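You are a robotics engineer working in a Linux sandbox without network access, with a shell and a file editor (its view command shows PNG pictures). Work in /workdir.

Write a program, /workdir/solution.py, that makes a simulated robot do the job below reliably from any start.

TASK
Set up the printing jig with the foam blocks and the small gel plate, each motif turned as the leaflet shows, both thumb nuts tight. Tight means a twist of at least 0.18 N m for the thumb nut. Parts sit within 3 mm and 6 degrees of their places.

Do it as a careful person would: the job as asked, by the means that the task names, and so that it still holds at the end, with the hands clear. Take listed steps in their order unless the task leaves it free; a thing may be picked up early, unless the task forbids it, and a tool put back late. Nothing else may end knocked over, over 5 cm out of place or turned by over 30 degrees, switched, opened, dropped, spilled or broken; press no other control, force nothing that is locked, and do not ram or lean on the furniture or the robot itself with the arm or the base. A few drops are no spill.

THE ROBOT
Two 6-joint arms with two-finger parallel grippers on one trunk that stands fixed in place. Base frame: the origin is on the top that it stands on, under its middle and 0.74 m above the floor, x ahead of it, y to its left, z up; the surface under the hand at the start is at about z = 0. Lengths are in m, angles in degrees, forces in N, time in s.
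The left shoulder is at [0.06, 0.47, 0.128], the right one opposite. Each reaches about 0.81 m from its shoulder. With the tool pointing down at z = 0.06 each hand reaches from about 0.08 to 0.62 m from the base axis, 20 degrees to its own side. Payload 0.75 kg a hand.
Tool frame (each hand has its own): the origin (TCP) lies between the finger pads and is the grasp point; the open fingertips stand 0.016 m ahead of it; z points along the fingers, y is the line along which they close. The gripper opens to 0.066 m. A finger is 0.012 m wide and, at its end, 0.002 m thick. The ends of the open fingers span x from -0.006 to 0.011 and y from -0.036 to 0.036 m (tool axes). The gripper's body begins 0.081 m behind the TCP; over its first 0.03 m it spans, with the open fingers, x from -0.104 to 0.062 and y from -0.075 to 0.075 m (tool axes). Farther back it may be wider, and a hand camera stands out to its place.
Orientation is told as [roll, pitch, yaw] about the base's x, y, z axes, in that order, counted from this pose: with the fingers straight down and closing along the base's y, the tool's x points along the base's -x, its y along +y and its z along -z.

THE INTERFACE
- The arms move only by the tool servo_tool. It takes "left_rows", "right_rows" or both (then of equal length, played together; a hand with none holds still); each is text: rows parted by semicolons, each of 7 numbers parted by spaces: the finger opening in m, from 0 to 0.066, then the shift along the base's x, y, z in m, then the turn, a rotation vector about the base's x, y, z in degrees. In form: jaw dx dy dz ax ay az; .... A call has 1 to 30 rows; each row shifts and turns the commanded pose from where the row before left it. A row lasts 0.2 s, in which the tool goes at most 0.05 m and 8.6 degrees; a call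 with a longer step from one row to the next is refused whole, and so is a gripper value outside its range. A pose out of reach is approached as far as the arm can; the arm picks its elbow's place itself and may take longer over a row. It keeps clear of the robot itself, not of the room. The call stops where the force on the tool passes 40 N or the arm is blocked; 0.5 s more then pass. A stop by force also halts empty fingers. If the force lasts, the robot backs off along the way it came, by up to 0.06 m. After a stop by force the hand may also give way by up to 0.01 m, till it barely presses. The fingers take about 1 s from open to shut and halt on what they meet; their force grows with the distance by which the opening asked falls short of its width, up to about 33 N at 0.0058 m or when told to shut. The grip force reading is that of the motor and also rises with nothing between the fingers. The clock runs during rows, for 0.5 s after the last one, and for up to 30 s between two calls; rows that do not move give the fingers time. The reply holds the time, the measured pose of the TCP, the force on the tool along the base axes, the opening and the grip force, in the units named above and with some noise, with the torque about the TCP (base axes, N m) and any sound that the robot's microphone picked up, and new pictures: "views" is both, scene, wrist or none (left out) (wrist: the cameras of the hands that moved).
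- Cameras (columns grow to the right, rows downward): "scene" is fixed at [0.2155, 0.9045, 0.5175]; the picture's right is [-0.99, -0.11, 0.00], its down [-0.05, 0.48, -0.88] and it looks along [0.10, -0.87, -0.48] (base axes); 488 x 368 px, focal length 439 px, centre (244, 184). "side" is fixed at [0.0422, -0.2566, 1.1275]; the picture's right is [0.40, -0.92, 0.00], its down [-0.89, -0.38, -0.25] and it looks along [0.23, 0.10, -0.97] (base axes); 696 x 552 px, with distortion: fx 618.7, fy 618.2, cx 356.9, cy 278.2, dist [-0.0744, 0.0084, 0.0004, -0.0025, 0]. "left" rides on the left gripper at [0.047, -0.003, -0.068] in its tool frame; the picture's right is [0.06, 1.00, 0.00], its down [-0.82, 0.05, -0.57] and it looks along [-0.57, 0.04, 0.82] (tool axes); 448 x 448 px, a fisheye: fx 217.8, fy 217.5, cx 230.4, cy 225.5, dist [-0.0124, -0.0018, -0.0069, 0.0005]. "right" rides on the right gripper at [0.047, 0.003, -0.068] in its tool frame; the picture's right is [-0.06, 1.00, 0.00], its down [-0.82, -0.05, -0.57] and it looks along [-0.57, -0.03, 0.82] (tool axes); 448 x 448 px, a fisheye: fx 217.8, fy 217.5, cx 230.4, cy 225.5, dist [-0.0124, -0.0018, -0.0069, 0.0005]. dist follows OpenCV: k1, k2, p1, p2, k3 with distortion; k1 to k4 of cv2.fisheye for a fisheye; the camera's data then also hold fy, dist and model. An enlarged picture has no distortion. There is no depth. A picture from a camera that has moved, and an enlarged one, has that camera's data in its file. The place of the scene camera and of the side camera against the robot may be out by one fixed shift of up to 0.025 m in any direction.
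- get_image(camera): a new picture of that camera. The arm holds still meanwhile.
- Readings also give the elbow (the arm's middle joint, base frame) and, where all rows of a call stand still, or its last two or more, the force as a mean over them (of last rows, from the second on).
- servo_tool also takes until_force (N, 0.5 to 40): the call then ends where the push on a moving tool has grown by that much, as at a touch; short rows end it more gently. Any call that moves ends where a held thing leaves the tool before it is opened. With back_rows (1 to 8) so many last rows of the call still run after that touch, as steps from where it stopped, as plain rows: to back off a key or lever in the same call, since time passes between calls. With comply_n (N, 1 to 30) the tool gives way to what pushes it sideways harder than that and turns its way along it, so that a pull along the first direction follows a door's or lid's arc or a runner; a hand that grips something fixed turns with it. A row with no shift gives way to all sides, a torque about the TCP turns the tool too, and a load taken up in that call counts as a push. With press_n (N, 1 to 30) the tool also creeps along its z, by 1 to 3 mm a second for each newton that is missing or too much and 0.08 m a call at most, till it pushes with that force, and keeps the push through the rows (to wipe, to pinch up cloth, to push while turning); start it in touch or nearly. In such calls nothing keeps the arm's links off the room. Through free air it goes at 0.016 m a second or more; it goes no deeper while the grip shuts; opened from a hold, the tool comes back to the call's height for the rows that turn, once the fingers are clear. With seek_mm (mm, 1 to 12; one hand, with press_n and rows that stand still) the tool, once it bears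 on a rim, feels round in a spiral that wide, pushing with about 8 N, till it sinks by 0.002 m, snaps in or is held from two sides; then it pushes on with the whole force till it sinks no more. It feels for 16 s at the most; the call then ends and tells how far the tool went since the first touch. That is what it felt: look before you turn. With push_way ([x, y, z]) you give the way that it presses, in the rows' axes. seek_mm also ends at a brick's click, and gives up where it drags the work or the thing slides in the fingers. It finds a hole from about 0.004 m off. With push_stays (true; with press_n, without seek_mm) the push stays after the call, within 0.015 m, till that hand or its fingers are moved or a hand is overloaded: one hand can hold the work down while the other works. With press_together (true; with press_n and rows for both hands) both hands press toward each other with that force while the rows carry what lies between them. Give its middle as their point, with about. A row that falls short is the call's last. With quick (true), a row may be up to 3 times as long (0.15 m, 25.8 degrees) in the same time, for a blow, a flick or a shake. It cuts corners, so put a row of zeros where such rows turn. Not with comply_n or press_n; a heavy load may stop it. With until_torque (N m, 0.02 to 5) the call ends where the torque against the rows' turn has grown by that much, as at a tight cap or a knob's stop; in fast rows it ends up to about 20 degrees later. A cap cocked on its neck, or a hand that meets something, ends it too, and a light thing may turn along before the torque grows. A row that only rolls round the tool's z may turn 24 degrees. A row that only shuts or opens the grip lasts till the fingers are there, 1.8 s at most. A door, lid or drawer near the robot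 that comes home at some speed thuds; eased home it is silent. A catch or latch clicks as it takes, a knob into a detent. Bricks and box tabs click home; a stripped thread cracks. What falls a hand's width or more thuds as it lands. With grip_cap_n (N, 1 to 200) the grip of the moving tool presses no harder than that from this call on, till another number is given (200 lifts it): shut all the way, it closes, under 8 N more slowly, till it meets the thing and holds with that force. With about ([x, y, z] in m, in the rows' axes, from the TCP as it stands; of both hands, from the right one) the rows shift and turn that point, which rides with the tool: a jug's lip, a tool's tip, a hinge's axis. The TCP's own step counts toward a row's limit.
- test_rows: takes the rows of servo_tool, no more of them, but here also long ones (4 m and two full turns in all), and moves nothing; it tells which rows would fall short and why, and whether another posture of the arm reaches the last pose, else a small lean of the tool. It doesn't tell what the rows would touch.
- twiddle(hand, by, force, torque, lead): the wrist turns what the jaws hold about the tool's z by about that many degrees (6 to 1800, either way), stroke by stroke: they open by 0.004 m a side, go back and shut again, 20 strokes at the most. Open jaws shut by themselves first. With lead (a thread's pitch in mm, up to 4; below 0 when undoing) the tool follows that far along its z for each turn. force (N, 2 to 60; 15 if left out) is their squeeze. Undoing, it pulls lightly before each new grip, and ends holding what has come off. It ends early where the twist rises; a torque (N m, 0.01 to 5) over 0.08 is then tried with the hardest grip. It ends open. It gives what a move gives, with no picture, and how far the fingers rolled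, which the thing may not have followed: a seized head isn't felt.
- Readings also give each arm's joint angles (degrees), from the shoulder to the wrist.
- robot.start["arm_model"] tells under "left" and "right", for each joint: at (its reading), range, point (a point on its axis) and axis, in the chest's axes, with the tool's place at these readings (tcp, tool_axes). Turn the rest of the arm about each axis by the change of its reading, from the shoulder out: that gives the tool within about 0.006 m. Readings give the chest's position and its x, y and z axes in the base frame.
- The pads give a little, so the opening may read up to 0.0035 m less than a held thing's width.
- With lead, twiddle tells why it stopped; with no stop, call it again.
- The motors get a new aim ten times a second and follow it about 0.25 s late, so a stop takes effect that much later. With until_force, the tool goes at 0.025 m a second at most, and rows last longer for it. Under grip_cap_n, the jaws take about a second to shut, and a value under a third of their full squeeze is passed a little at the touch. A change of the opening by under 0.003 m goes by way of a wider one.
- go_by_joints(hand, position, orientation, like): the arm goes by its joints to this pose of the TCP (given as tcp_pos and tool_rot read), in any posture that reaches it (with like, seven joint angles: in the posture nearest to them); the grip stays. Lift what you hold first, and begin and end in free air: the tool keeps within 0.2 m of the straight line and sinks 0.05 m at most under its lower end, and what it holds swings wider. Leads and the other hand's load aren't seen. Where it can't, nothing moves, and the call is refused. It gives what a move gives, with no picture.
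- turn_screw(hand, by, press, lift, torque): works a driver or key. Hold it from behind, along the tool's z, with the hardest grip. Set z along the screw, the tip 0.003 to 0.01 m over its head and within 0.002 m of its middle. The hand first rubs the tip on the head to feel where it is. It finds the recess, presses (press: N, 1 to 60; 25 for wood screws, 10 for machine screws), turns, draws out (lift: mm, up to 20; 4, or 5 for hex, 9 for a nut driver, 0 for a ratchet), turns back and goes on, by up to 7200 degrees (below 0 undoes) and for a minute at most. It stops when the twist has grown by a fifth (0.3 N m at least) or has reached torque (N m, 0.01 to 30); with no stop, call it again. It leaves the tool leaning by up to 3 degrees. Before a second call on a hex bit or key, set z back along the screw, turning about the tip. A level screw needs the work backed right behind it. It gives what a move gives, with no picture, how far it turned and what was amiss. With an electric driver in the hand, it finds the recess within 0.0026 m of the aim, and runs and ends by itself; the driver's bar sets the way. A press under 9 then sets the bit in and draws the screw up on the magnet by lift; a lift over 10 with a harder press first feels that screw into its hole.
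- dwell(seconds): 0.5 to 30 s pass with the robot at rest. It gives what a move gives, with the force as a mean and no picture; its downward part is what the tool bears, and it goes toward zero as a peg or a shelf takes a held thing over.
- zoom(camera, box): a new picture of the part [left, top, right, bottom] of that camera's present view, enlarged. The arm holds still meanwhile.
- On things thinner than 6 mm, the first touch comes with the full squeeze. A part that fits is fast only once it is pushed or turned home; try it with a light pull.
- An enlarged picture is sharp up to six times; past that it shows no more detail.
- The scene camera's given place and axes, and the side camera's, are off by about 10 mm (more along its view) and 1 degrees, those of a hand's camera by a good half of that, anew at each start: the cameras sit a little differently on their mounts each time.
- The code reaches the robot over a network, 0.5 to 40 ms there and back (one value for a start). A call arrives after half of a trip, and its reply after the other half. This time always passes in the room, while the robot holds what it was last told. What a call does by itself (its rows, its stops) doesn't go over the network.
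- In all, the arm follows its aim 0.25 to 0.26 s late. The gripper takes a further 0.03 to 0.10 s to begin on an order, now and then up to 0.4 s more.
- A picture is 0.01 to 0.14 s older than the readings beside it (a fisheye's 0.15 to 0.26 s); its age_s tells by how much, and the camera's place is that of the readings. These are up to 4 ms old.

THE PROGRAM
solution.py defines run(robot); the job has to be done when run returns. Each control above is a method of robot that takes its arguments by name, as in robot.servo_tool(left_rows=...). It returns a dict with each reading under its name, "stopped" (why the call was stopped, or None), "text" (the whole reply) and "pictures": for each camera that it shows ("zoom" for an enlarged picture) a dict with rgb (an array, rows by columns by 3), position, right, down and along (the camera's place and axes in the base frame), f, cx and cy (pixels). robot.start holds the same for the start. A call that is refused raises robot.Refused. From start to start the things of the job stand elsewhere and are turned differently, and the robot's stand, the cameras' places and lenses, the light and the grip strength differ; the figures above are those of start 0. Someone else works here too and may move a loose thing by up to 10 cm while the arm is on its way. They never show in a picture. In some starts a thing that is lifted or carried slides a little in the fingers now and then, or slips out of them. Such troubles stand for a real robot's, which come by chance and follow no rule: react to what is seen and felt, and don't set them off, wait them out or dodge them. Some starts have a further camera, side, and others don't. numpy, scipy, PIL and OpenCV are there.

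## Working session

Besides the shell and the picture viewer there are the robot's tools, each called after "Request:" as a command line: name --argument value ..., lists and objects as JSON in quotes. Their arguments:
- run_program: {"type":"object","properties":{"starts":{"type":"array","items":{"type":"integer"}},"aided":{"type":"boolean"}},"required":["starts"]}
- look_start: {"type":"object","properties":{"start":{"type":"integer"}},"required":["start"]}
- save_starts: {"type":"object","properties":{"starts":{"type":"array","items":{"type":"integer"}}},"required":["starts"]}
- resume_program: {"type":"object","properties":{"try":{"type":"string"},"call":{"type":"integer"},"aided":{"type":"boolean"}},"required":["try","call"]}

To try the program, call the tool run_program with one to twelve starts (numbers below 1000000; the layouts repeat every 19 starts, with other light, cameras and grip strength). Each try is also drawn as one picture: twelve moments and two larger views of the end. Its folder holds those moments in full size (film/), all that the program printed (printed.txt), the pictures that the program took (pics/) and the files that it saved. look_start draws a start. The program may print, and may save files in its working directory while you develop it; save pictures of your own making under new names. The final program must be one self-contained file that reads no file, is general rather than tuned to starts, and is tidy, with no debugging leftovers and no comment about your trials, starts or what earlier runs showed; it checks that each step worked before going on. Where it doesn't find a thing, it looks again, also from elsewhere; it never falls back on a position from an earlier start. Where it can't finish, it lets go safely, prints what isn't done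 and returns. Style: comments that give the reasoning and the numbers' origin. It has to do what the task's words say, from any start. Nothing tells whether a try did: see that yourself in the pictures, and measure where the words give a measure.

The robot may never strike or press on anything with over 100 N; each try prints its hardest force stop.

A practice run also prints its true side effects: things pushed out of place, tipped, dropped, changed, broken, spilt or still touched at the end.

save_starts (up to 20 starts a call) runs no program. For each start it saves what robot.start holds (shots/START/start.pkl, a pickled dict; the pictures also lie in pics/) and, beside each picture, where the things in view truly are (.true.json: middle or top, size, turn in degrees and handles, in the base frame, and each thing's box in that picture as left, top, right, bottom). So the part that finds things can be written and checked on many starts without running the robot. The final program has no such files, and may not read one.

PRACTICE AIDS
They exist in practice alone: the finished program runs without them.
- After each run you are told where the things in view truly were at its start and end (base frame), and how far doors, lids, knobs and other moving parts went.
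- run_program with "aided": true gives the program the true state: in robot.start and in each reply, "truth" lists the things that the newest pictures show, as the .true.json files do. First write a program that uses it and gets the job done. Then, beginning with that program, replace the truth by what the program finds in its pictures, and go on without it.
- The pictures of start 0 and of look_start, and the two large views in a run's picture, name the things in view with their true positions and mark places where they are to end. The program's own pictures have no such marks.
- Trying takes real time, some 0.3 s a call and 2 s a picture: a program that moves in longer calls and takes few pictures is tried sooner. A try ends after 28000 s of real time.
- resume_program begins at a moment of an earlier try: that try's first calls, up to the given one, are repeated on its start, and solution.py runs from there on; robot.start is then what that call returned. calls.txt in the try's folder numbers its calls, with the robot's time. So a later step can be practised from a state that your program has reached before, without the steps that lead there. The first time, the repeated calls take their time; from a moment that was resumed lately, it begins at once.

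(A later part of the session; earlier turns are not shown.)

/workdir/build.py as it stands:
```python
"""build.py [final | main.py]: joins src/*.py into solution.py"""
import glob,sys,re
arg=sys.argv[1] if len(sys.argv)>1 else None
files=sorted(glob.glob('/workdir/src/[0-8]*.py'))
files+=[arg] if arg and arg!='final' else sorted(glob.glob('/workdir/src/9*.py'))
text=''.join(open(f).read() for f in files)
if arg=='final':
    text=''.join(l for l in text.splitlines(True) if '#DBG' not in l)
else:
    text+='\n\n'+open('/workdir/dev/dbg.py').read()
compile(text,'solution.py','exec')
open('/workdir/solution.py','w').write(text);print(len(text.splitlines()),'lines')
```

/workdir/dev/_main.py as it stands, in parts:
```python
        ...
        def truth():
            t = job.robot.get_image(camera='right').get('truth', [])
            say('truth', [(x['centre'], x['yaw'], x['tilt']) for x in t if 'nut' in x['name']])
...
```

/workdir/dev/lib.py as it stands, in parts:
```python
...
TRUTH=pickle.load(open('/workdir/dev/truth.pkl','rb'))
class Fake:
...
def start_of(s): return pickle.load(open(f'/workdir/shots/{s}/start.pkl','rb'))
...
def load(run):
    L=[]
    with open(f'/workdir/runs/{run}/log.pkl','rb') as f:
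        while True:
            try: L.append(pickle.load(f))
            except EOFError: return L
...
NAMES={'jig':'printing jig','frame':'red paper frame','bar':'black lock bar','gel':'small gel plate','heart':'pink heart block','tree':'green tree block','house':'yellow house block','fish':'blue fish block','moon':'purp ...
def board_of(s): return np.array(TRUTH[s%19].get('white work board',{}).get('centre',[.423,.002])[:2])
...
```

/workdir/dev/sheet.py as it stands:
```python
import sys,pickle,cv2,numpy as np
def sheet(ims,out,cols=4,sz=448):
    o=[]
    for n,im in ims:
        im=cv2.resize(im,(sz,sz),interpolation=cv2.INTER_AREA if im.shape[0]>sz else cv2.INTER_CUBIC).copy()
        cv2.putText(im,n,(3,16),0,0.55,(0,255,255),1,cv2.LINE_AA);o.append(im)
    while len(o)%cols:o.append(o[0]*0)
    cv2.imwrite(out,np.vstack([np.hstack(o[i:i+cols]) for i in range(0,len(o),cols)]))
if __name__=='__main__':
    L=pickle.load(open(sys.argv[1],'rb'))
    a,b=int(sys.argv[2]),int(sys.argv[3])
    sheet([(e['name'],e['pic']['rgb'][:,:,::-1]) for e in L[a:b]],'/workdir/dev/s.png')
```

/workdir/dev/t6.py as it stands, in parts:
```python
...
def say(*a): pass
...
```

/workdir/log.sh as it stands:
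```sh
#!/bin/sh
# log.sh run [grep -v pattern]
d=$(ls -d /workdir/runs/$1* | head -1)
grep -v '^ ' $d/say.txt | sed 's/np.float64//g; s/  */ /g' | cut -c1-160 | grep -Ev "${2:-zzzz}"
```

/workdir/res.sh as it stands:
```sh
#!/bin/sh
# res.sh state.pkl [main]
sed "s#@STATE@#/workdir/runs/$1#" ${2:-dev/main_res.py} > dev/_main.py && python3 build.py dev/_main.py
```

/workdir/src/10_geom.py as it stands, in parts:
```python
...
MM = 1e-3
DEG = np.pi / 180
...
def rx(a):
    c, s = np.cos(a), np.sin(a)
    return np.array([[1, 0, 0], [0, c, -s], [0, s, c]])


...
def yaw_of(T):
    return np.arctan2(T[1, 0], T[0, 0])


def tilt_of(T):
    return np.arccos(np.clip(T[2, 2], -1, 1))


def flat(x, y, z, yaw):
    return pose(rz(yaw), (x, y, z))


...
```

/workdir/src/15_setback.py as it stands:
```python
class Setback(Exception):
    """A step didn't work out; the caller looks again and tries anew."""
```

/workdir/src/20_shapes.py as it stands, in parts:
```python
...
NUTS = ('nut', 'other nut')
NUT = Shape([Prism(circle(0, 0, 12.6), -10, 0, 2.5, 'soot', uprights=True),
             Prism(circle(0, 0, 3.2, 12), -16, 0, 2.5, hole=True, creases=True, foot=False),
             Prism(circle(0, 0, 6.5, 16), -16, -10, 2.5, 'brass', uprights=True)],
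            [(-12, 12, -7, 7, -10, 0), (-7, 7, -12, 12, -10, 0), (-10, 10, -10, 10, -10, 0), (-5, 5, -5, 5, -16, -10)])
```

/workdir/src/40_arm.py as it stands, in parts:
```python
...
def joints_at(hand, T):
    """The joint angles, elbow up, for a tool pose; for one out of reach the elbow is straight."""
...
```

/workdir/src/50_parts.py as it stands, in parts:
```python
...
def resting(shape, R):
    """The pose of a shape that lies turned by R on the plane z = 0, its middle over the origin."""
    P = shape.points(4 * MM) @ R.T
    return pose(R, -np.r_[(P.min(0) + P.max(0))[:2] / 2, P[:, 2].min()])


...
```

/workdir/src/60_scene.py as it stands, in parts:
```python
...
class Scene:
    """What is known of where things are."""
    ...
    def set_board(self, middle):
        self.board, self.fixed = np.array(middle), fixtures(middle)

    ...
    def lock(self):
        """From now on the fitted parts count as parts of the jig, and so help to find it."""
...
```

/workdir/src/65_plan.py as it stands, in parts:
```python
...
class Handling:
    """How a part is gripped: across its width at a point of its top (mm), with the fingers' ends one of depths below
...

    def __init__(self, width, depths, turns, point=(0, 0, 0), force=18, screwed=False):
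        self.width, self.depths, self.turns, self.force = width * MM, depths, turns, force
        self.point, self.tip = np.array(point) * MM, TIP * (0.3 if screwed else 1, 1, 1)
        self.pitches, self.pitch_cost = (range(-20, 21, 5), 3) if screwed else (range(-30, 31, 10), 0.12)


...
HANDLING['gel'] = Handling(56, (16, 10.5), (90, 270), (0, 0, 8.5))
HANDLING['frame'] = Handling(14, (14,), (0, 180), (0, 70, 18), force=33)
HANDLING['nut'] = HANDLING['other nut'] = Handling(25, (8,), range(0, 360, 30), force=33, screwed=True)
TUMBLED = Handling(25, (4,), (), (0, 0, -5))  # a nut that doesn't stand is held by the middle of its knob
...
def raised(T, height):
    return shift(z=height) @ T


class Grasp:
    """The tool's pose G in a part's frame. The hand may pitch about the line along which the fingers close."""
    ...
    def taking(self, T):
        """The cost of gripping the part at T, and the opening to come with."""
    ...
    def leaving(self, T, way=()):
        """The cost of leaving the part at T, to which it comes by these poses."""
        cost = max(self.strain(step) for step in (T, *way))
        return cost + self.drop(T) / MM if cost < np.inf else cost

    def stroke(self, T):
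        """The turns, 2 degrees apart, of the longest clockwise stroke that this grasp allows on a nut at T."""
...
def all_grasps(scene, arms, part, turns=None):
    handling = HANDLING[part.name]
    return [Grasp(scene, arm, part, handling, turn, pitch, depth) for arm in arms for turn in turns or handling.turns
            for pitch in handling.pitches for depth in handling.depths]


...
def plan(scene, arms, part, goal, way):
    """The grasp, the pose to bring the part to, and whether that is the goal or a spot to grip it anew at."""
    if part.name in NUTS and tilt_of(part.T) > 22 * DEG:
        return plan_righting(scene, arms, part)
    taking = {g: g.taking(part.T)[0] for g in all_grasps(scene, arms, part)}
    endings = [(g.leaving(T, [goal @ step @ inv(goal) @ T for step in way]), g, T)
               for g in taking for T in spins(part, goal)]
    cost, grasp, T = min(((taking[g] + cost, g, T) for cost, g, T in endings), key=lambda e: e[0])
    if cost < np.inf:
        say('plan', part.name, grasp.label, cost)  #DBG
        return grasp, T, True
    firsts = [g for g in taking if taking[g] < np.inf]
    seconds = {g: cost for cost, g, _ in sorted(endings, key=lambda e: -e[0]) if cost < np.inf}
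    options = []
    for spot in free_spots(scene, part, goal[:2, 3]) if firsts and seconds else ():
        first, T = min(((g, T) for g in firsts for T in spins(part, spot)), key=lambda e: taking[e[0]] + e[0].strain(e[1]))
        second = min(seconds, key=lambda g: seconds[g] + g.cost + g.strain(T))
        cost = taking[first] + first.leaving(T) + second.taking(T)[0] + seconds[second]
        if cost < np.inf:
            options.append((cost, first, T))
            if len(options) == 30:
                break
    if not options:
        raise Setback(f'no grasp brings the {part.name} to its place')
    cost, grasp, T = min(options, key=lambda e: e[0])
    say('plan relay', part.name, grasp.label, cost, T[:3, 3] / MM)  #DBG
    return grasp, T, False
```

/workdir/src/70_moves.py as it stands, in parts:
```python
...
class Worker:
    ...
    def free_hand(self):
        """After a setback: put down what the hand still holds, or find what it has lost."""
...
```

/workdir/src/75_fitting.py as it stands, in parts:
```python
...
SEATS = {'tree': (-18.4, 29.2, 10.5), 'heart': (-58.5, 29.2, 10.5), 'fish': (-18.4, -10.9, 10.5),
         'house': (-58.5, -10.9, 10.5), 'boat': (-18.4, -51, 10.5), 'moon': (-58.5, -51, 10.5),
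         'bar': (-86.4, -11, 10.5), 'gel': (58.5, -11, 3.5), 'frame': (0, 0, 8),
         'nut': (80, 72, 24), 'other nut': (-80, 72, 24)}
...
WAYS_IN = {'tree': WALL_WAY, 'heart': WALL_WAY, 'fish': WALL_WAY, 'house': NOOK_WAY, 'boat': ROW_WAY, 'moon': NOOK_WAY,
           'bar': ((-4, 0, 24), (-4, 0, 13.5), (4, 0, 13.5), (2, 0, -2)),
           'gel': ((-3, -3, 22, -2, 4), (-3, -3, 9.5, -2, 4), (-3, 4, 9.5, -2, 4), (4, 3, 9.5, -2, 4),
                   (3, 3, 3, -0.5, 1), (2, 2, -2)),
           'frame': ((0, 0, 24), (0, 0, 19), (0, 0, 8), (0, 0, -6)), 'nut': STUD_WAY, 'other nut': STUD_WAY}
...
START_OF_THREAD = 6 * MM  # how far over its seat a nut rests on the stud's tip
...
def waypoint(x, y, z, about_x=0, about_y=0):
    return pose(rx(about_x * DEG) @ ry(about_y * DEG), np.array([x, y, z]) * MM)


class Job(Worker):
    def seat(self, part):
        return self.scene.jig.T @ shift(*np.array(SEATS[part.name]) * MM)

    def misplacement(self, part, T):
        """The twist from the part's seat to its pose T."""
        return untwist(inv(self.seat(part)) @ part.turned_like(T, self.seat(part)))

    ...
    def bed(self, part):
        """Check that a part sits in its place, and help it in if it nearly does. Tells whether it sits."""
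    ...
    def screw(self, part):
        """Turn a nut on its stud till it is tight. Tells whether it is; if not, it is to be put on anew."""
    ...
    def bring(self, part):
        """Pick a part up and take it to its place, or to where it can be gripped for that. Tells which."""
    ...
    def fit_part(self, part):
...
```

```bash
            if not self.scene.locate(view, part, spread(2, 1, 1.5, 2)):
                self.seek(part, part.T[:2, 3])
            off = self.misplacement(part, part.T)
            say('NUT', off[3:] / MM, off[:2] / DEG, 'expected', height / MM, tight)  #DBG
            height = off[5]
            if np.linalg.norm(off[3:5]) > 6 * MM or (turned > 4 and height > START_OF_THREAD - 1.5 * MM):
                return False  # it fell off, or the thread does not take
            if tight:
                if height < 2.5 * MM:
                    return True
                break
            part.T = raised(self.seat(part) @ turns[0], height)
            self.close_on(grasp, grasp.width + 12 * MM)
            tight = self.turn_nut(grasp, turns, height)
            turned, height = turned + len(turns) / 180, max(0, height - len(turns) / 180 * MM)
        raise Setback(f'the {part.name} does not come down on the frame')

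    def bring(self, part):
        """Pick a part up and take it to its place, or to where it can be gripped for that. Tells which."""
        way = [waypoint(*WAYS_IN[part.name][1])]
        if part.name in NUTS:  # the first stroke must be long enough to start the thread
            way += [flat(0, 0, START_OF_THREAD, a * DEG) for a in (-40, 40)]
        target, final = self.pick(part, self.seat(part), way)
        if not final:
            self.set_down(target)
        elif part.name in NUTS:
            self.set_on_stud()
        else:
            self.insert(inv(self.seat(part)) @ target)
        return final

    def fit_part(self, part):
        scene, reason = self.scene, 'it does not go in'
        for _ in range(9):
            try:
                self.free_hand()
                there = part.T is not None and self.placed is part and np.abs(self.misplacement(part, part.T)[3:]).max() < 16 * MM
                if not there:
                    self.placed = part
                    if not self.bring(part):
                        continue
                if self.screw(part) if part.name in NUTS else self.bed(part):
                    break
                self.placed = None
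            except Setback as trouble:
                reason = trouble
                say('SETBACK', trouble)  #DBG
        else:
            raise Setback(reason)
        scene.fitted.append(part)
        part.T = flat(*part.T[:2, 3], self.seat(part)[2, 3], yaw_of(part.T))
        if part.name in ('bar', 'gel', 'frame'):
            scene.lock()

    placed = None
E
python3 - <<'E'
def sub(f,a,b,n=1):
    s=open(f).read(); assert s.count(a)>=1,(f,a); open(f,'w').write(s.replace(a,b,n))
f='/workdir/src/40_arm.py'
sub(f,'''as rows. Tells whether they all ran."""''','''as rows."""''')
sub(f,"""                self.lost_track()
                return False
        return True
""","""                self.lost_track()
                raise Setback(reply['stopped'])
""")
sub(f,"""        if not self.play(commands, [self.jaw if jaw is None else jaw] * len(commands), **options):
            return False
""","""        self.play(commands, [self.jaw if jaw is None else jaw] * len(commands))
""")
sub(f,"free=True, rest=1, **options):","free=True, rest=1):")
sub(f,"""            self.unsure = False
        return True
""","""            self.unsure = False
""")
sub(f,"        return self.follow(poses, **options)","        self.follow(poses, **options)")
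sub(f,"point=(0, 0, 0), tries=4):","point):")
sub(f,"for _ in range(tries):\n            if np.linalg.norm(apply(self.tool","for _ in range(3):\n            if np.linalg.norm(apply(self.tool")
E
cat > src/90_main.py <<'E'


def run(robot):
    job = Job(robot)
    job = Job(Counted(robot))  #DBG
    try:
        job.survey()
        for name in SEATS:
            dump(job)  #DBG
            job.fit_part(job.scene.parts[name])
    except (Setback, robot.Refused) as trouble:
        missing = [name for name in SEATS if job.scene.parts[name] not in job.scene.fitted]
        print(f'Not done: {", ".join(missing)}. Stopped at the {missing[0]}: {trouble}.')
    try:
        job.free_hand()
        job.use(None)
    except (Setback, robot.Refused) as trouble:
        print(f'The hands could not be parked: {trouble}.')
    say('END')  #DBG
E
cat >> dev/dbg.py <<'E'


def dump(job):
    pickle.dump(state_of(job), open(f'state_{len(job.scene.fitted)}_{CLOCK[1]}.pkl', 'wb'))
E
python3 - <<'E'
f='/workdir/dev/dbg.py'
s=open(f).read()
s=s.replace("""    if 'bar' in S['fitted']:
        for p in job.scene.fitted:
            p.T = np.eye(4)
        job.scene.lock()
""","""    if 'bar' in S['fitted']:
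        all_fitted = job.scene.fitted
        job.scene.fitted = [p for p in all_fitted if p.name not in NUTS]
        for p in job.scene.fitted:
            p.T = np.eye(4)
        job.scene.lock()
        job.scene.fitted = all_fitted
""")
open(f,'w').write(s)
E
cat > dev/main_res.py <<'E'


def run(robot):
    job = restore(Counted(robot), '@STATE@')
    try:
        for name in SEATS:
            if job.scene.parts[name] not in job.scene.fitted:
                job.fit_part(job.scene.parts[name])
                dump(job)
        job.use(None)
        say('END')
    except Exception:
        say(traceback.format_exc())
        print(traceback.format_exc()[-300:])
E
python3 build.py; ls runs/019_start1/*.pkl
```

```text
1716 lines
runs/019_start1/log.pkl
runs/019_start1/state_frame_242.pkl
runs/019_start1/state_gel_215.pkl
```

```bash
cd /workdir && python3 - <<'E'
def sub(f,a,b,n=1):
    s=open(f).read(); assert s.count(a)>=1,(f,a); open(f,'w').write(s.replace(a,b,n))
f='/workdir/src/75_fitting.py'
s=open(f).read()
s=s[:s.index("    def fit_part(self, part):")]+'''    def fit_part(self, part):
        scene, reason, astray = self.scene, 'it does not go in', True
        for _ in range(9):
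            try:
                self.free_hand()
                if astray or part.T is None or np.abs(self.misplacement(part, part.T)[3:]).max() > 16 * MM:
                    astray = False
                    if not self.bring(part):
                        continue
                if self.screw(part) if part.name in NUTS else self.bed(part):
                    break
                astray = True
            except Setback as trouble:
                reason = trouble
                say('SETBACK', trouble)  #DBG
        else:
            raise Setback(reason)
        scene.fitted.append(part)
        part.T = flat(*part.T[:2, 3], self.seat(part)[2, 3], yaw_of(part.T))
        if part.name in ('bar', 'gel', 'frame'):
            scene.lock()
'''
open(f,'w').write(s)
E
cat dev/t6.py; python3 - <<'E'
import pickle
T=pickle.load(open('/workdir/dev/truth.pkl','rb'))
print(T[0]['nuts'],T[16]['nuts'])
S=pickle.load(open('/workdir/runs/021_start0/state_survey_51.pkl','rb'))
print(S['parts']['nut'],S['parts']['other nut'])
E
```

```text
exec(open('/workdir/dev/lib.py').read())
def say(*a): pass
def true_scene(s):
    sc=Scene();sc.set_board(board_of(s))
    for n,p in sc.parts.items():
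        t=TRUTH[s]['nuts'][n!='nut'] if 'nut' in n else TRUTH[s][NAMES[n]]
        z={'jig':.003,'frame':-.006,'gel':.005,'bar':.0103,'nut':.008,'other nut':.008}.get(n,.0093)
        p.T=flat(*t['centre'][:2],t['centre'][2]+z,t['yaw']*DEG)
    return sc
SEATS={'tree':(-18.4,29.2,11.3),'heart':(-58.5,29.2,11.3),'fish':(-18.4,-10.9,11.3),'house':(-58.5,-10.9,11.3),'boat':(-18.4,-51,11.3),'moon':(-58.5,-51,11.3),'bar':(-86.6,-11,11.5),'gel':(58.5,-11,7),'frame':(0,0,7)}
if __name__=='__main__':
  for s in range(19):
    sc=true_scene(s);S=start_of(s);arms=[Arm(Fake(S),h) for h in('left','right')];o='';t=time.time()
    for n,xyz in SEATS.items():
        p=sc.parts[n];goal=sc.jig.T@shift(*np.array(xyz)*MM)
        try:
            for k in range(3):
                g,T,final=plan(sc,arms,p,goal);o+=f"{g.label[0][0]}{g.label[2]}/{g.label[3]:.0f}"+(' ' if final else f'>({T[0,3]:.2f},{T[1,3]:.2f})>');p.T=T
                if final: break
        except Setback as e: o+=f'FAIL{n} ';p.T=goal
    print(s,o,f'{time.time()-t:.0f}s')
[{'name': 'thumb nut', 'centre': [0.501, -0.53, 0.012], 'size': [0.026, 0.024, 0.016], 'yaw': 6.0, 'tilt': 90, 'foot_top_z': [-0.005, 0.03], 'box': [-3, 224, 5, 235]}, {'name': 'thumb nut', 'centre': [0.505, -0.304, 0.014], 'size': [0.026, 0.024, 0.016], 'yaw': 75.0, 'tilt': 0, 'foot_top_z': [0.006, 0.022], 'box': [44, 227, 55, 239]}] [{'name': 'thumb nut', 'centre': [0.479, -0.528, 0.012], 'size': [0.026, 0.024, 0.016], 'yaw': 1.0, 'tilt': 90, 'foot_top_z': [-0.004, 0.028], 'box': [-9, 218, -2, 227]}, {'name': 'thumb nut', 'centre': [0.405, -0.556, 0.008], 'size': [0.026, 0.024, 0.016], 'yaw': -99.0, 'tilt': 0, 'foot_top_z': [0.0, 0.016]}]
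[[ 9.99918291e-01 -6.98088028e-05  1.27830557e-02  4.99656548e-01]
 [ 1.77423896e-04  9.99964555e-01 -8.41763294e-03 -3.03113679e-01]
 [-1.27820150e-02  8.41921317e-03  9.99882862e-01  2.18717272e-02]
 [ 0.00000000e+00  0.00000000e+00  0.00000000e+00  1.00000000e+00]] [[ 9.99013729e-01  7.50265279e-04  4.43960275e-02  4.96452977e-01]
 [ 4.42967727e-02  5.20743814e-02 -9.97660290e-01 -5.35601113e-01]
 [-3.06040554e-03  9.98642927e-01  5.19897876e-02  1.51260771e-02]
 [ 0.00000000e+00  0.00000000e+00  0.00000000e+00  1.00000000e+00]]
```

```bash
cd /workdir && cat > dev/t6.py <<'E'
exec(open('/workdir/dev/lib.py').read())
def say(*a): pass
def true_scene(s):
    sc=Scene();sc.set_board(board_of(s))
    for n,p in sc.parts.items():
        t=TRUTH[s]['nuts'][n!='nut'] if 'nut' in n else TRUTH[s][NAMES[n]]
        z={'jig':.003,'frame':-.006,'gel':.002,'bar':.0103,'nut':.008,'other nut':.008}.get(n,.0093)
        p.T=flat(*t['centre'][:2],t['centre'][2]+z,t['yaw']*DEG)
        if 'nut' in n and t['tilt']>45: p.T=flat(*t['centre'][:2],0,t['yaw']*DEG)@resting(NUT,rx(90*DEG))
    return sc
if __name__=='__main__':
  for s in [int(a) for a in sys.argv[1:]] or range(19):
    job=Job(Fake(start_of(s)));sc=job.scene=true_scene(s);arms=job.arms;o='';t=time.time();worst=0
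    for n in SEATS:
        p=sc.parts[n];goal=job.seat(p)
        way = [waypoint(*WAYS_IN[n][1])]+([flat(0, 0, START_OF_THREAD, a * DEG) for a in (-40, 40)] if n in NUTS else [])
        try:
            for k in range(5):
                t0=time.time();g,T,final=plan(sc,arms,p,goal,way);worst=max(worst,time.time()-t0)
                o+=f"{g.label[0][0]}{g.label[2]}/{g.label[3]:.0f}"+(' ' if final else f'>({T[0,3]:.2f},{T[1,3]:.2f}'+(f',{tilt_of(T)/DEG:.0f}' if tilt_of(T)>.02 else '')+')>');p.T=T
                if final: break
            if n in NUTS:
                t0=time.time();first=len(g.stroke(raised(goal,START_OF_THREAD)))
                st=[(g,g.stroke(goal)) for g in all_grasps(sc,arms,p,turns=(0,))];g,tu=max(st,key=lambda s:len(s[1])-.3*s[0].cost);worst=max(worst,time.time()-t0)
                o+=f'[{2*first},{g.label[0][0]}{g.label[2]}:{2*len(tu)}] '
        except Setback as e: o+=f'FAIL{n} ';p.T=goal
    print(s,o,f'{time.time()-t:.0f}s {worst:.0f}s',flush=True)
E
(timeout 560 python3 dev/t6.py 0 2 4 6 8 10 12 14 16 18 > /tmp/a.txt 2>&1 &) ; timeout 560 python3 dev/t6.py 1 3 5 7 9 11 13 15 17; sleep 20; cat /tmp/a.txt
```

```text
1 l0/8 l0/8 l0/8 l0/5 l0/8 l0/5 l0/6 l30/10 r10/14 r0/8 [332,r0:332] r0/8>(0.18,0.04)>l0/8 [332,l0:332]  31s 12s
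3 l20/8 l10/8 l30/8 l20/5 l30/8 l30/5 l10/6 l0/16>(0.16,-0.04)>r0/10 r30/14 r20/8>(0.26,0.06)>r-20/8 [98,r-20:104] r0/8 [332,l0:332]  22s 4s
5 r0/8 l10/8 l20/8 l0/5 l-10/8 l0/5 l0/6 l0/16>(0.16,-0.04)>r0/10 r10/14 r0/8 [332,r0:332] r0/8>(0.24,0.02)>l-5/8 [170,l-5:182]  29s 12s
7 l-10/8 l0/8 l10/8 l0/5 l10/8 l0/5 l0/6 l0/16>(0.16,-0.04)>r0/10 r-10/14 r0/8 [332,r0:332] r20/8 [44,l0:332]  22s 4s
9 l0/8 l0/8 l10/8 l0/5 l20/8 l-10/5 l0/6 l20/10 r0/14 r0/8 [332,l0:332] r0/8 [224,l-10:326]  34s 12s
11 l0/8 l0/8 l20/8 l-10/5 r0/8 l-20/5 l-10/6 l20/10 r0/14 r0/8 [332,l0:332] r0/8 [332,l0:332]  24s 6s
13 l0/8 l0/8 l0/8 l0/5 l0/8 l0/5 l0/6 l30/10 r-10/14 r0/8 [332,r0:332] r0/8>(0.18,0.04)>l0/8 [332,l0:332]  28s 15s
15 l0/8 l0/8 l0/8 l0/5 l0/8 l0/5 l0/6 l30/10 r10/14 r0/8 [332,r0:332] r0/8>(0.18,0.04)>l0/8 [332,l0:332]  27s 15s
17 r0/8 l0/8 l0/8 l0/5 l0/8 l0/5 l0/6 l0/10 r10/14 r0/8 [332,r0:332] r10/8 [56,l0:332]  13s 2s
0 r20/8 l30/5 l20/8 r30/5 l-10/8 l20/5 l0/13>(0.30,0.02)>r0/6 l-20/10 r0/14 r75/4>(0.30,-0.26,35)>r0/4>(0.30,-0.26)>r0/8 [332,r0:332] r0/8 [332,r0:332]  21s 3s
2 l20/8 l30/5 l10/8 l20/5 l0/8 l10/5 l20/6 l-10/10 r0/14 r0/8 [332,r0:332] r0/8 [332,r0:332]  16s 3s
4 l0/8 r0/13>(0.12,-0.18)>r0/8 r0/8 l20/5 l20/8 l30/5 l10/13>(0.38,-0.02)>r0/6 l0/10 r0/14 r0/8 [332,l0:332] r0/8 [332,r0:332]  29s 5s
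6 l20/8 l10/8 r0/8 l0/5 l10/8 l0/5 l0/6 l0/16>(0.16,-0.04)>r0/10 r10/14 r0/8 [332,r0:332] r0/8>(0.24,0.02)>l-5/8 [170,l-5:182]  35s 16s
8 l-20/8 l-30/8 l30/8 l30/5 r0/8 l30/5 l0/13>(0.16,-0.04)>r0/6 l0/10 r0/14 r0/8 [332,l0:332] r0/8 [332,r0:332]  24s 6s
10 l20/8 l10/8 l20/8 l0/5 l10/8 l0/5 l0/6 l0/16>(0.16,-0.04)>r0/10 r10/14 r0/8 [332,r0:332] r0/8>(0.24,0.02)>l-5/8 [170,l-5:182]  33s 14s
12 l0/8 l0/8 l0/8 l0/5 l0/8 l0/5 l0/6 l0/10 r30/14 r-20/8 [104,l0:332] r0/8 [332,l0:332]  18s 3s
14 l-10/8 l0/8 l0/8 l0/5 l0/8 l0/5 l0/6 l0/16>(0.16,-0.04)>r0/10 FAILframe r20/8 [62,r-15:140] r0/8>(0.24,0.02)>l0/8 [332,l0:332]  26s 13s
16 l20/8 l10/8 r0/8 l0/5 l10/8 l0/5 l0/6 l0/16>(0.16,-0.04)>r0/10 r10/14 r75/4>(0.30,-0.26,35)>r0/4>(0.30,-0.26)>r0/8 [332,r0:332] r0/8>(0.24,0.02)>l-5/8 [170,l-5:182]  16s 4s
18 l20/8 l10/8 l20/8 l0/5 r0/8 l0/5 l0/6 l0/16>(0.16,-0.04)>r0/10 r10/14 r0/8 [332,r0:332] r0/8>(0.24,0.02)>l-5/8 [170,l-5:182]  21s 9s
```

```bash
cd /workdir && python3 - <<'E'
def sub(f,a,b,n=1):
    s=open(f).read(); assert s.count(a)>=1,(f,a); open(f,'w').write(s.replace(a,b,n))
sub('src/65_plan.py',"firsts = [g for g in taking if taking[g] < np.inf]","firsts = sorted((g for g in taking if taking[g] < np.inf), key=taking.get)[:12]")
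E
cat > /tmp/f.py <<'E'
exec(open('/workdir/dev/t6.py').read().split("if __name__")[0])
for s in (14,3,12,5):
  job=Job(Fake(start_of(s)));sc=job.scene=true_scene(s);arms=job.arms
  for n in list(SEATS)[:8]: sc.parts[n].T=job.seat(sc.parts[n])
  p=sc.parts['frame'];goal=job.seat(p)
  print(s,p.T[:3,3],yaw_of(p.T)/DEG)
  for a in arms[1:]:
   for turn in (0,180):
    for x in (0,):
      o=''
      for pitch in range(-40,41,10):
        g=Grasp(sc,a,p,Handling(14,(14,),(0,),(x,70,18)),turn,pitch,14)
        q=joints_at(a.hand,raised(goal,.037)@g.G)/DEG
        o+=f' {pitch}:{g.taking(p.T)[0]:.0f}/{g.leaving(goal):.0f}/q{q[2]:.0f},{q[5]:.0f}'
      print(a.hand,turn,x,o)
E
python3 /tmp/f.py
```

```text
14 [ 0.38 -0.26  0.02] -90.0
right 0 0  -40:5/inf/q11,118 -30:4/inf/q11,120 -20:2/inf/q11,121 -10:1/inf/q11,122 0:0/inf/q11,122 10:1/inf/q11,121 20:2/inf/q11,119 30:4/inf/q31,112 40:5/inf/q43,103
right 180 0  -40:5/3/q41,-75 -30:4/11/q27,-66 -20:2/inf/q11,-60 -10:1/inf/q11,-58 0:0/inf/q11,-57 10:1/inf/q11,-57 20:2/inf/q11,-58 30:4/inf/q11,-60 40:inf/inf/q11,-62
3 [ 0.38 -0.31  0.02] -90.0
right 0 0  -40:5/0/q55,89 -30:4/1/q49,82 -20:2/3/q42,75 -10:1/7/q32,70 0:0/inf/q11,68 10:1/inf/q11,67 20:2/inf/q11,68 30:4/inf/q11,69 40:5/inf/q11,70
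right 180 0  -40:5/inf/q11,-109 -30:4/inf/q11,-111 -20:2/inf/q11,-112 -10:1/inf/q11,-112 0:0/inf/q11,-112 10:1/6/q34,-109 20:2/2/q44,-104 30:4/1/q51,-97 40:6/0/q56,-90
12 [ 0.18 -0.25  0.01] -141.0
right 0 0  -40:inf/0/q60,88 -30:inf/0/q55,80 -20:inf/1/q48,73 -10:inf/4/q38,68 0:inf/inf/q21,65 10:inf/inf/q11,64 20:inf/inf/q11,65 30:inf/inf/q11,66 40:inf/inf/q11,68
right 180 0  -40:inf/inf/q11,-112 -30:inf/inf/q11,-114 -20:inf/inf/q11,-115 -10:inf/inf/q11,-115 0:0/11/q26,-115 10:1/3/q40,-112 20:2/1/q49,-106 30:4/0/q56,-99 40:5/0/q61,-91
5 [ 0.25 -0.31  0.02] 109.0
right 0 0  -40:5/inf/q11,133 -30:4/inf/q11,135 -20:2/inf/q11,137 -10:1/inf/q11,138 0:0/3/q41,138 10:1/0/q56,135 20:2/0/q68,128 30:4/0/q77,118 40:5/0/q84,104
right 180 0  -40:5/0/q83,-75 -30:4/0/q75,-61 -20:2/0/q66,-51 -10:1/0/q54,-45 0:0/5/q37,-41 10:1/inf/q11,-41 20:2/inf/q11,-42 30:4/inf/q11,-44 40:inf/inf/q11,-47
```

```bash
cd /workdir && python3 - <<'E'
def sub(f,a,b,n=1):
    s=open(f).read(); assert s.count(a)>=1,(f,a); open(f,'w').write(s.replace(a,b,n))
f='src/65_plan.py'
sub(f,"force=18, screwed=False):","force=18, pitches=range(-30, 31, 10), screwed=False):")
sub(f,"""        self.pitches, self.pitch_cost = (range(-20, 21, 5), 3) if screwed else (range(-30, 31, 10), 0.12)""","""        self.pitches, self.pitch_cost = pitches, 3 if screwed else 0.12""")
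sub(f,"(0, 70, 18), force=33)","(0, 70, 18), 33, range(-40, 41, 10))")
sub(f,"range(0, 360, 30), force=33, screwed=True)","range(0, 360, 30), (0, 0, 0), 33, range(-20, 21, 5), True)")
E
python3 dev/t6.py 14 1 && ./res.sh 019_start1/state_frame_242.pkl
```

```text
14 l-10/8 l0/8 l0/8 l0/5 l0/8 l0/5 l0/6 l0/16>(0.16,-0.04)>r0/10 r-40/14 r20/8 [62,r-15:140] r0/8>(0.24,0.02)>l0/8 [332,l0:332]  16s 6s
1 l0/8 l0/8 l0/8 l0/5 l0/8 l0/5 l0/6 l30/10 r10/14 r0/8 [332,r0:332] r0/8>(0.18,0.04)>l0/8 [332,l0:332]  18s 6s
1708 lines
```

Request:
resume_program --try "019_start1" --call 242

```text
start 1: the program ran to its end; ended at 1458 s after 621 calls; force stops 0; side effects: none; picture: runs/025_start1/film.png
truly, at the start (base frame, m): printing jig middle [0.314, 0.002, 0.025], turned -90.0 degrees; pink heart block middle [0.232, 0.377, 0.017], turned 7.0 degrees; green tree block middle [0.436, 0.361, 0.017], turned -131.0 degrees; yellow house block middle [0.397, 0.277, 0.017], turned -166.0 degrees; blue fish block middle [0.161, 0.12, 0.017], turned -59.0 degrees; purple moon block middle [0.391, 0.198, 0.017], turned -91.0 degrees; orange boat block middle [0.304, 0.16, 0.017], turned 177.0 degrees; black lock bar middle [0.157, 0.273, 0.016], turned 50.0 degrees; small gel plate middle [0.266, 0.508, 0.015], turned -161.0 degrees; red paper frame middle [0.289, -0.318, 0.025], turned 171.0 degrees; thumb nut middle [0.173, -0.162, 0.014], turned 127.0 degrees; thumb nut middle [0.285, -0.506, 0.008], turned 9.0 degrees; white work board middle [0.423, 0.002, 0.007], turned -90.0 degrees; leaflet middle [0.572, 0.002, 0.139], turned -90.0 degrees
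truly, at the end (base frame, m): printing jig middle [0.318, 0.001, 0.025], turned -90.0 degrees; pink heart block middle [0.348, 0.059, 0.029], turned -90.0 degrees; green tree block middle [0.348, 0.019, 0.029], turned -90.0 degrees; yellow house block middle [0.308, 0.059, 0.029], turned -90.0 degrees; blue fish block middle [0.308, 0.019, 0.029], turned -90.0 degrees; purple moon block middle [0.267, 0.059, 0.029], turned -90.0 degrees; orange boat block middle [0.268, 0.019, 0.029], turned -90.0 degrees; black lock bar middle [0.306, 0.087, 0.028], turned -90.0 degrees; small gel plate middle [0.307, -0.058, 0.029], turned -90.0 degrees; red paper frame middle [0.319, 0.002, 0.041], turned -90.0 degrees; thumb nut middle [0.39, -0.079, 0.044], turned -56.0 degrees; thumb nut middle [0.39, 0.081, 0.044], turned 89.0 degrees; folded teal t-shirt middle [0.242, 0.736, 0.03], turned -89.0 degrees; folded teal t-shirt middle [0.248, 0.742, 0.01], turned -91.0 degrees; pink t-shirt middle [0.459, 0.752, 0.033]
```

```bash
cd /workdir; ./log.sh 025 | cut -c1-130 | head -150
```

```text
[242 456s p52] plan nut ('right', 0, 0, 8) 0.00
[244 461s p53] doubt nut 44 0.83
[244 461s p53] seen nut [-0.09 0.63 0.02] [ 0.26 0.63 -0.98] tilt 0.00 z 21.79 0.04
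[249 468s p53] grip [-0.56 0.14 -0.68] width 24.20
[252 477s p54] hold nut 29 0.70 [0.03 1.31 0.01] [ 0.21 0.4 -0.19] tip in part [-1.91 -0.4 -7.18] w 24.20
[253 479s p54] at [ 0. 0. 11.] -> [ 0.15 -0.66 9.61] [0.04 0.07 0.01] drop 0.00
[254 480s p54] at [0. 0. 1.] -> [-1.35 1.09 7.7 ] [0.47 0.49 0.16] drop 0.00
[255 484s p54] on stud [-1.05 1.07 7.38]
[256 486s p54] turn 80 M 0.085 lag 0.36 q5 -85.55 [2.68 3.71 7.57] 24.20
[257 489s p54] turn 160 M 0.057 lag 0.25 q5 -4.79 [3.57 3.98 8.1 ] 24.20
[258 492s p54] turn 240 M 0.088 lag 0.51 q5 75.82 [1.98 4.34 7.78] 24.20
[259 494s p54] turn 320 M 0.103 lag 0.31 q5 155.62 [0.82 3.63 6.98] 24.20
[260 495s p54] turn 330 M 0.086 lag 0.30 q5 165.51 [0.98 3.32 6.97] 24.20
[263 498s p54] screw ('right', 0, 0, 8) 332
[266 511s p55] doubt nut 44 0.14
[266 511s p55] NUT [ 0.22 16.74 0.94] [-45.68 -1.59] expected 7.38 False
[266 511s p55] plan righting ('right', (91.14676646991633), 20, 4) 46.21 0 [ 300. -260. 22.]
[268 516s p56] doubt nut 36 0.81
[268 516s p56] seen nut [-3.9 13. -0. ] [ 1.16 -0.01 1.12] tilt 44.11 z 52.15 None
[268 516s p56] plan righting ('right', (104.57277662292533), 25, 4) 44.11 0 [ 300. -260. 22.]
[270 520s p57] doubt nut 44 0.76
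[270 520s p57] seen nut [ 2.45 -10.34 -0. ] [-0.43 0.2 -0.21] tilt 44.88 z 52.21 0.04
[273 527s p57] grip [ 0.81 -0.16 0.18] width 24.20
[276 535s p58] hold nut 28 0.64 [ 0.11 0.05 -0. ] [-0.49 1.78 -1.22] tip in part [ 1.13 -4.21 -7.22] w 24.20
[280 541s p58] plan nut ('right', 0, 0, 8) 0.00
[282 547s p59] doubt nut 44 0.83
[282 547s p59] seen nut [ 0. 0. -0.01] [-0.82 -0.04 -0.78] tilt 0.00 z 21.22 0.04
[286 553s p59] grip [ 0.52 -0.34 0.42] width 23.70
[289 566s p60] hold nut 28 0.76 [-0. 1. 0.] [ 1.24 0.38 -0.4 ] tip in part [-4.09 -0.38 -8.09] w 23.40
[290 568s p60] at [ 0. 0. 11.] -> [ 0.13 -0.71 9.71] [-0.21 -0.21 0.12] drop 0.00
[291 569s p60] at [0. 0. 1.] -> [-1.35 0.73 7.68] [0.14 0.15 0.17] drop 0.00
[292 572s p60] on stud [-1.2 0.61 7.73]
[293 575s p60] turn 80 M 0.102 lag 0.81 q5 -86.01 [0.38 2.89 7.87] 23.20
[294 578s p60] turn 160 M 0.084 lag 0.67 q5 -5.32 [2.3 3.88 8.23] 23.20
[295 580s p60] turn 240 M 0.154 lag 0.47 q5 75.67 [2.9 3.87 8.24] 23.20
[296 583s p60] turn 320 M 0.077 lag 0.52 q5 155.30 [0.2 3.42 7.79] 23.20
[297 584s p60] turn 330 M 0.104 lag 0.49 q5 165.23 [0.43 2.98 7.7 ] 23.20
[300 587s p60] screw ('right', 0, 0, 8) 332
[303 600s p61] doubt nut 44 0.12
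[303 600s p61] NUT [-7.86 19.71 -2.63] [-87.83 -7.2 ] expected 7.73 False
[303 600s p61] plan righting ('right', (89.64052284382869), 65, 4) 88.60 -25 [ 297.89 -260. 22.63]
[305 605s p62] doubt nut 51 0.71
[305 605s p62] seen nut [3.03 0.2 0. ] [0.41 0.04 0.98] tilt 91.63 z 47.94 None
[305 605s p62] plan righting ('right', (89.64007167668069), 70, 4) 91.63 -30 [ 297.5 -260. 22.37]
[307 609s p63] doubt nut 51 0.71
[307 609s p63] seen nut [ 0.69 0.55 -0. ] [-0.04 0.4 0.04] tilt 92.32 z 48.34 0.04
[312 618s p63] grip [-0.85 -0.15 -0.49] width 25.10
[315 627s p64] hold nut 33 0.76 [ 0.5 -0.03 -0. ] [-0.27 0.13 -3.01] tip in part [ 0.25 -3.17 -3.97] w 25.10
[319 632s p64] plan righting ('right', (89.64007167668069), 0, 4) 30.00 0 [ 300. -260. 22.]
[321 636s p65] doubt nut 44 0.50
[321 636s p65] seen nut [-30. 0.17 -0.07] [-0.96 7.48 -4.74] tilt 0.00 z 22.01 0.04
[321 636s p65] plan nut ('right', 0, 0, 8) 0.00
[323 643s p66] doubt nut 44 0.79
[323 643s p66] seen nut [ 0. 0. -0.] [ 0.68 0.56 -0.97] tilt 0.00 z 21.04 0.04
[326 647s p66] grip [0.85 0.53 0.36] width 23.60
[329 660s p67] hold nut 29 0.70 [-0.03 0.8 0. ] [ 0.88 0.56 -0.48] tip in part [-4.08 -0.55 -7.93] w 23.60
[330 661s p67] at [ 0. 0. 11.] -> [ 0.49 0.07 10.11] [-0.17 -0.2 -0.15] drop 0.00
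[331 663s p67] at [0. 0. 1.] -> [-0.79 0.6 7.54] [0.12 0.24 0.01] drop 0.00
[332 666s p67] on stud [-0.28 0.32 7.66]
[333 669s p67] turn 80 M 0.049 lag 0.46 q5 -85.44 [-0.71 1.68 8.06] 23.60
[334 672s p67] turn 160 M 0.015 lag 0.10 q5 -4.67 [1.01 2.31 8.13] 23.60
[335 674s p67] turn 240 M 0.109 lag 0.39 q5 75.73 [0.38 3.9 7.81] 23.60
[336 677s p67] turn 320 M 0.081 lag 0.42 q5 155.48 [0.14 2.15 7.63] 23.60
[337 678s p67] turn 330 M 0.094 lag 0.56 q5 165.26 [0.09 2. 7.63] 23.60
[340 681s p67] screw ('right', 0, 0, 8) 332
[343 694s p68] doubt nut 44 0.09
[343 694s p68] NUT [-17.64 17.39 -0.76] [-87.95 -11.17] expected 7.66 False
[343 694s p68] plan righting ('right', (90.15131570981636), 70, 4) 89.14 -30 [ 297.5 -260. 22.36]
[345 699s p69] doubt nut 49 0.69
[345 699s p69] seen nut [ 1.29 1.24 -0. ] [ 0.49 -1.87 0.35] tilt 90.43 z 48.05 None
[345 699s p69] plan righting ('right', (90.15595317890406), 75, 4) 90.43 -35 [ 297.13 -260. 21.98]
[347 704s p70] doubt nut 50 0.71
[347 704s p70] seen nut [0.61 1.04 0. ] [-0.2 -0.38 -0.58] tilt 91.04 z 47.67 0.04
[350 710s p70] grip [-0.34 -0.55 1.18] width 24.70
[353 719s p71] hold nut 33 0.71 [ 0.8 0.1 -0. ] [-0.24 0.48 -2.42] tip in part [ 0.26 -5.46 -4.17] w 24.70
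[357 724s p71] plan righting ('right', (90.15595317890406), 0, 4) 35.00 0 [ 300. -260. 22.]
[359 728s p72] doubt nut 44 0.45
[359 728s p72] seen nut [-35. -0.09 0.01] [-1.41 9.19 -6.59] tilt 0.00 z 21.86 0.04
[359 728s p72] plan nut ('right', 0, 0, 8) 0.00
[361 734s p73] doubt nut 44 0.82
[361 734s p73] seen nut [ 0. 0. -0.] [ 1.16 0.41 -0.87] tilt 0.00 z 20.98 0.04
[364 739s p73] grip [-0.41 -0.11 0.19] width 23.50
[367 751s p74] hold nut 28 0.75 [-0.01 1.35 0. ] [ 0.93 0.43 -0.15] tip in part [-2.77 -0.43 -8.1 ] w 23.50
[368 753s p74] at [ 0. 0. 11.] -> [ 0.82 -1.25 10.22] [-0.29 -0.24 -0.06] drop 0.00
[369 754s p74] at [0. 0. 1.] -> [ 1.04 -1.11 6.45] [-0.32 -0.38 -0.04] drop 0.00
[370 758s p74] on stud [ 1.08 -0.9 6.31]
[371 761s p74] turn 80 M 0.128 lag 0.63 q5 -85.86 [ 1.16 -1.44 5.98] 23.40
[372 763s p74] turn 160 M 0.053 lag 0.50 q5 -5.03 [ 0.52 -1.62 5.7 ] 23.40
[373 766s p74] turn 240 M 0.053 lag 0.25 q5 76.22 [ 0.34 -0.87 5.09] 23.40
[374 768s p74] turn 320 M 0.121 lag 0.37 q5 155.68 [ 0.84 -0.58 4.76] 23.40
[375 769s p74] turn 330 M 0.102 lag 0.29 q5 165.63 [ 0.79 -0.57 4.78] 23.40
[378 773s p74] screw ('right', 0, 0, 8) 332
[381 785s p75] doubt nut 44 0.78
[381 785s p75] NUT [ 1.52 -0.57 4.86] [3.31 0.96] expected 6.31 False
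[384 792s p75] grip [ 0.41 -0.1 0.92] width 23.60
[385 794s p75] turn 80 M 0.111 lag 0.52 q5 -84.72 [2.09 0.1 3.64] 23.40
[386 797s p75] turn 160 M 0.096 lag 0.67 q5 -4.97 [ 1.9 -1.91 3.05] 23.30
[387 799s p75] turn 240 M 0.108 lag 0.83 q5 74.74 [-0.17 -2.08 3.14] 23.30
[388 802s p75] turn 320 M 0.066 lag 0.36 q5 155.28 [-1.07 -0.37 3.01] 23.30
[389 803s p75] turn 330 M 0.051 lag 0.75 q5 164.90 [-0.93 -0.19 2.81] 23.30
[395 818s p76] doubt nut 44 0.75
[395 818s p76] NUT [ 0.8 -0.11 4.95] [ 2.2 -0.45] expected 3.94 False
[398 825s p76] grip [-0.1 0.17 0.85] width 23.90
[399 828s p76] turn 80 M 0.099 lag 0.59 q5 -84.72 [1.66 0.22 3.86] 23.50
[400 830s p76] turn 160 M 0.109 lag 0.80 q5 -5.03 [ 1.88 -1.73 3.8 ] 23.50
[401 833s p76] turn 240 M 0.118 lag 0.77 q5 74.87 [ 0.01 -2.31 3.19] 23.50
[402 835s p76] turn 320 M 0.081 lag 0.49 q5 155.21 [-0.66 -0.65 3.06] 23.50
[403 836s p76] turn 330 M 0.055 lag 0.66 q5 165.06 [-0.71 -0.36 2.77] 23.50
[409 852s p77] doubt nut 44 0.79
[409 852s p77] NUT [0.88 0.04 3.86] [ 0.33 -0.01] expected 4.03 False
[414 860s p77] grip [ 1.07 0.06 -0.35] width 23.80
[415 863s p77] turn 80 M 0.066 lag 0.24 q5 -84.41 [2.62 0.71 3.7 ] 23.50
[416 865s p77] turn 160 M 0.125 lag 0.41 q5 -4.68 [ 2.59 -2.37 3.38] 23.60
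[417 868s p77] turn 240 M 0.121 lag 0.78 q5 74.82 [-0.63 -2.95 3.09] 23.60
[418 870s p77] turn 320 M 0.068 lag 0.44 q5 155.22 [-1.87 -0.36 3.13] 23.60
[419 871s p77] turn 330 M 0.080 lag 0.48 q5 165.20 [-1.81 0.04 2.85] 23.60
[425 887s p78] doubt nut 44 0.71
[425 887s p78] NUT [ 1.06 -0.16 2.56] [ 1.69 -0.88] expected 2.94 False
[428 893s p78] grip [ 0.08 -0.06 1.56] width 23.60
[429 896s p78] turn 80 M 0.113 lag 0.80 q5 -85.03 [2.1 0.25 0.47] 23.60
[430 898s p78] turn 160 M 0.120 lag 0.63 q5 -4.97 [ 2.12 -2.17 0.2 ] 23.00
[431 901s p78] turn 240 M 0.103 lag 0.92 q5 74.61 [-0.17 -2.68 0.08] 23.00
[441 908s p78] turn 320 M 0.076 lag 0.78 q5 154.81 [-1.26 -0.43 -0.45] 23.00
[449 925s p79] doubt nut 44 0.78
[449 925s p79] NUT [ 1.2 -0.36 1.52] [2.59 1. ] expected 1.64 False
[452 932s p79] grip [ 0.56 -0.2 0.21] width 23.30
[462 939s p79] turn 80 M 0.100 lag 0.42 q5 -84.72 [2.33 0.56 0.69] 23.60
[472 946s p79] turn 160 M 0.086 lag 0.52 q5 -4.93 [ 2.14 -2.24 0.19] 23.70
[482 954s p79] turn 240 M 0.107 lag 0.72 q5 74.74 [-0.66 -2.73 -0.16] 23.70
[492 961s p79] turn 320 M 0.085 lag 0.88 q5 154.65 [-1.98 -0.17 -0.42] 23.70
[500 979s p80] doubt nut 44 0.80
[500 979s p80] NUT [ 1.02 -0.16 0.95] [2.74 0.13] expected 0.59 False
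[503 986s p80] grip [-0.13 -0.21 -0.44] width 23.60
[513 993s p80] turn 80 M 0.100 lag 0.58 q5 -84.95 [1.72 0.2 1.07] 23.20
[523 1001s p80] turn 160 M 0.117 lag 0.35 q5 -4.82 [ 1.52 -2.09 0.49] 23.20
[529 1006s p80] turn 202 M 0.189 lag 0.64 q5 36.80 [ 0.49 -2.47 0.34] 23.20
[531 1008s p80] turn 212 M 0.243 lag 0.90 q5 46.53 [ 0.2 -2.08 0.34] 23.20
[532 1009s p80] turn 214 M 0.287 lag 1.19 q5 48.24 [ 0.25 -2.01 0.22] 23.20
[533 1010s p80] turn 216 M 0.269 lag 0.71 q5 50.71 [ 0.2 -1.98 0.13] 23.20
[534 1011s p80] turn 218 M 0.314 lag 1.19 q5 52.23 [ 0.18 -1.98 0.13] 23.20
[535 1012s p80] turn 220 M 0.281 lag 1.12 q5 54.30 [ 0.13 -1.89 0.12] 23.20
[536 1013s p80] turn 222 M 0.285 lag 1.10 q5 56.31 [ 0.1 -1.88 0.03] 23.20
[537 1014s p80] turn 224 M 0.280 lag 1.20 q5 58.21 [ 0.08 -1.78 0.04] 23.40
[538 1016s p80] turn 226 M 0.370 lag 1.18 q5 60.23 [-0.06 -1.77 0.04] 23.40
[539 1017s p80] turn 228 M 0.360 lag 1.07 q5 62.34 [-0.01 -1.65 0.03] 23.60
[540 1018s p80] turn 230 M 0.392 lag 1.60 q5 63.80 [-0.04 -1.66 0.02] 23.60
[541 1019s p80] turn 230 M 0.336 lag 1.26 q5 64.15 [-0.05 -1.67 -0.09] 23.60
[542 1020s p80] turn 232 M 0.410 lag 1.10 q5 66.31 [-0.19 -1.54 -0.08] 23.60
[543 1021s p80] turn 232 M 0.327 lag 0.75 q5 66.66 [-0.2 -1.56 -0.09] 23.60
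[544 1022s p80] turn 234 M 0.456 lag 1.09 q5 68.31 [-0.22 -1.63 -0.08] 23.70
```

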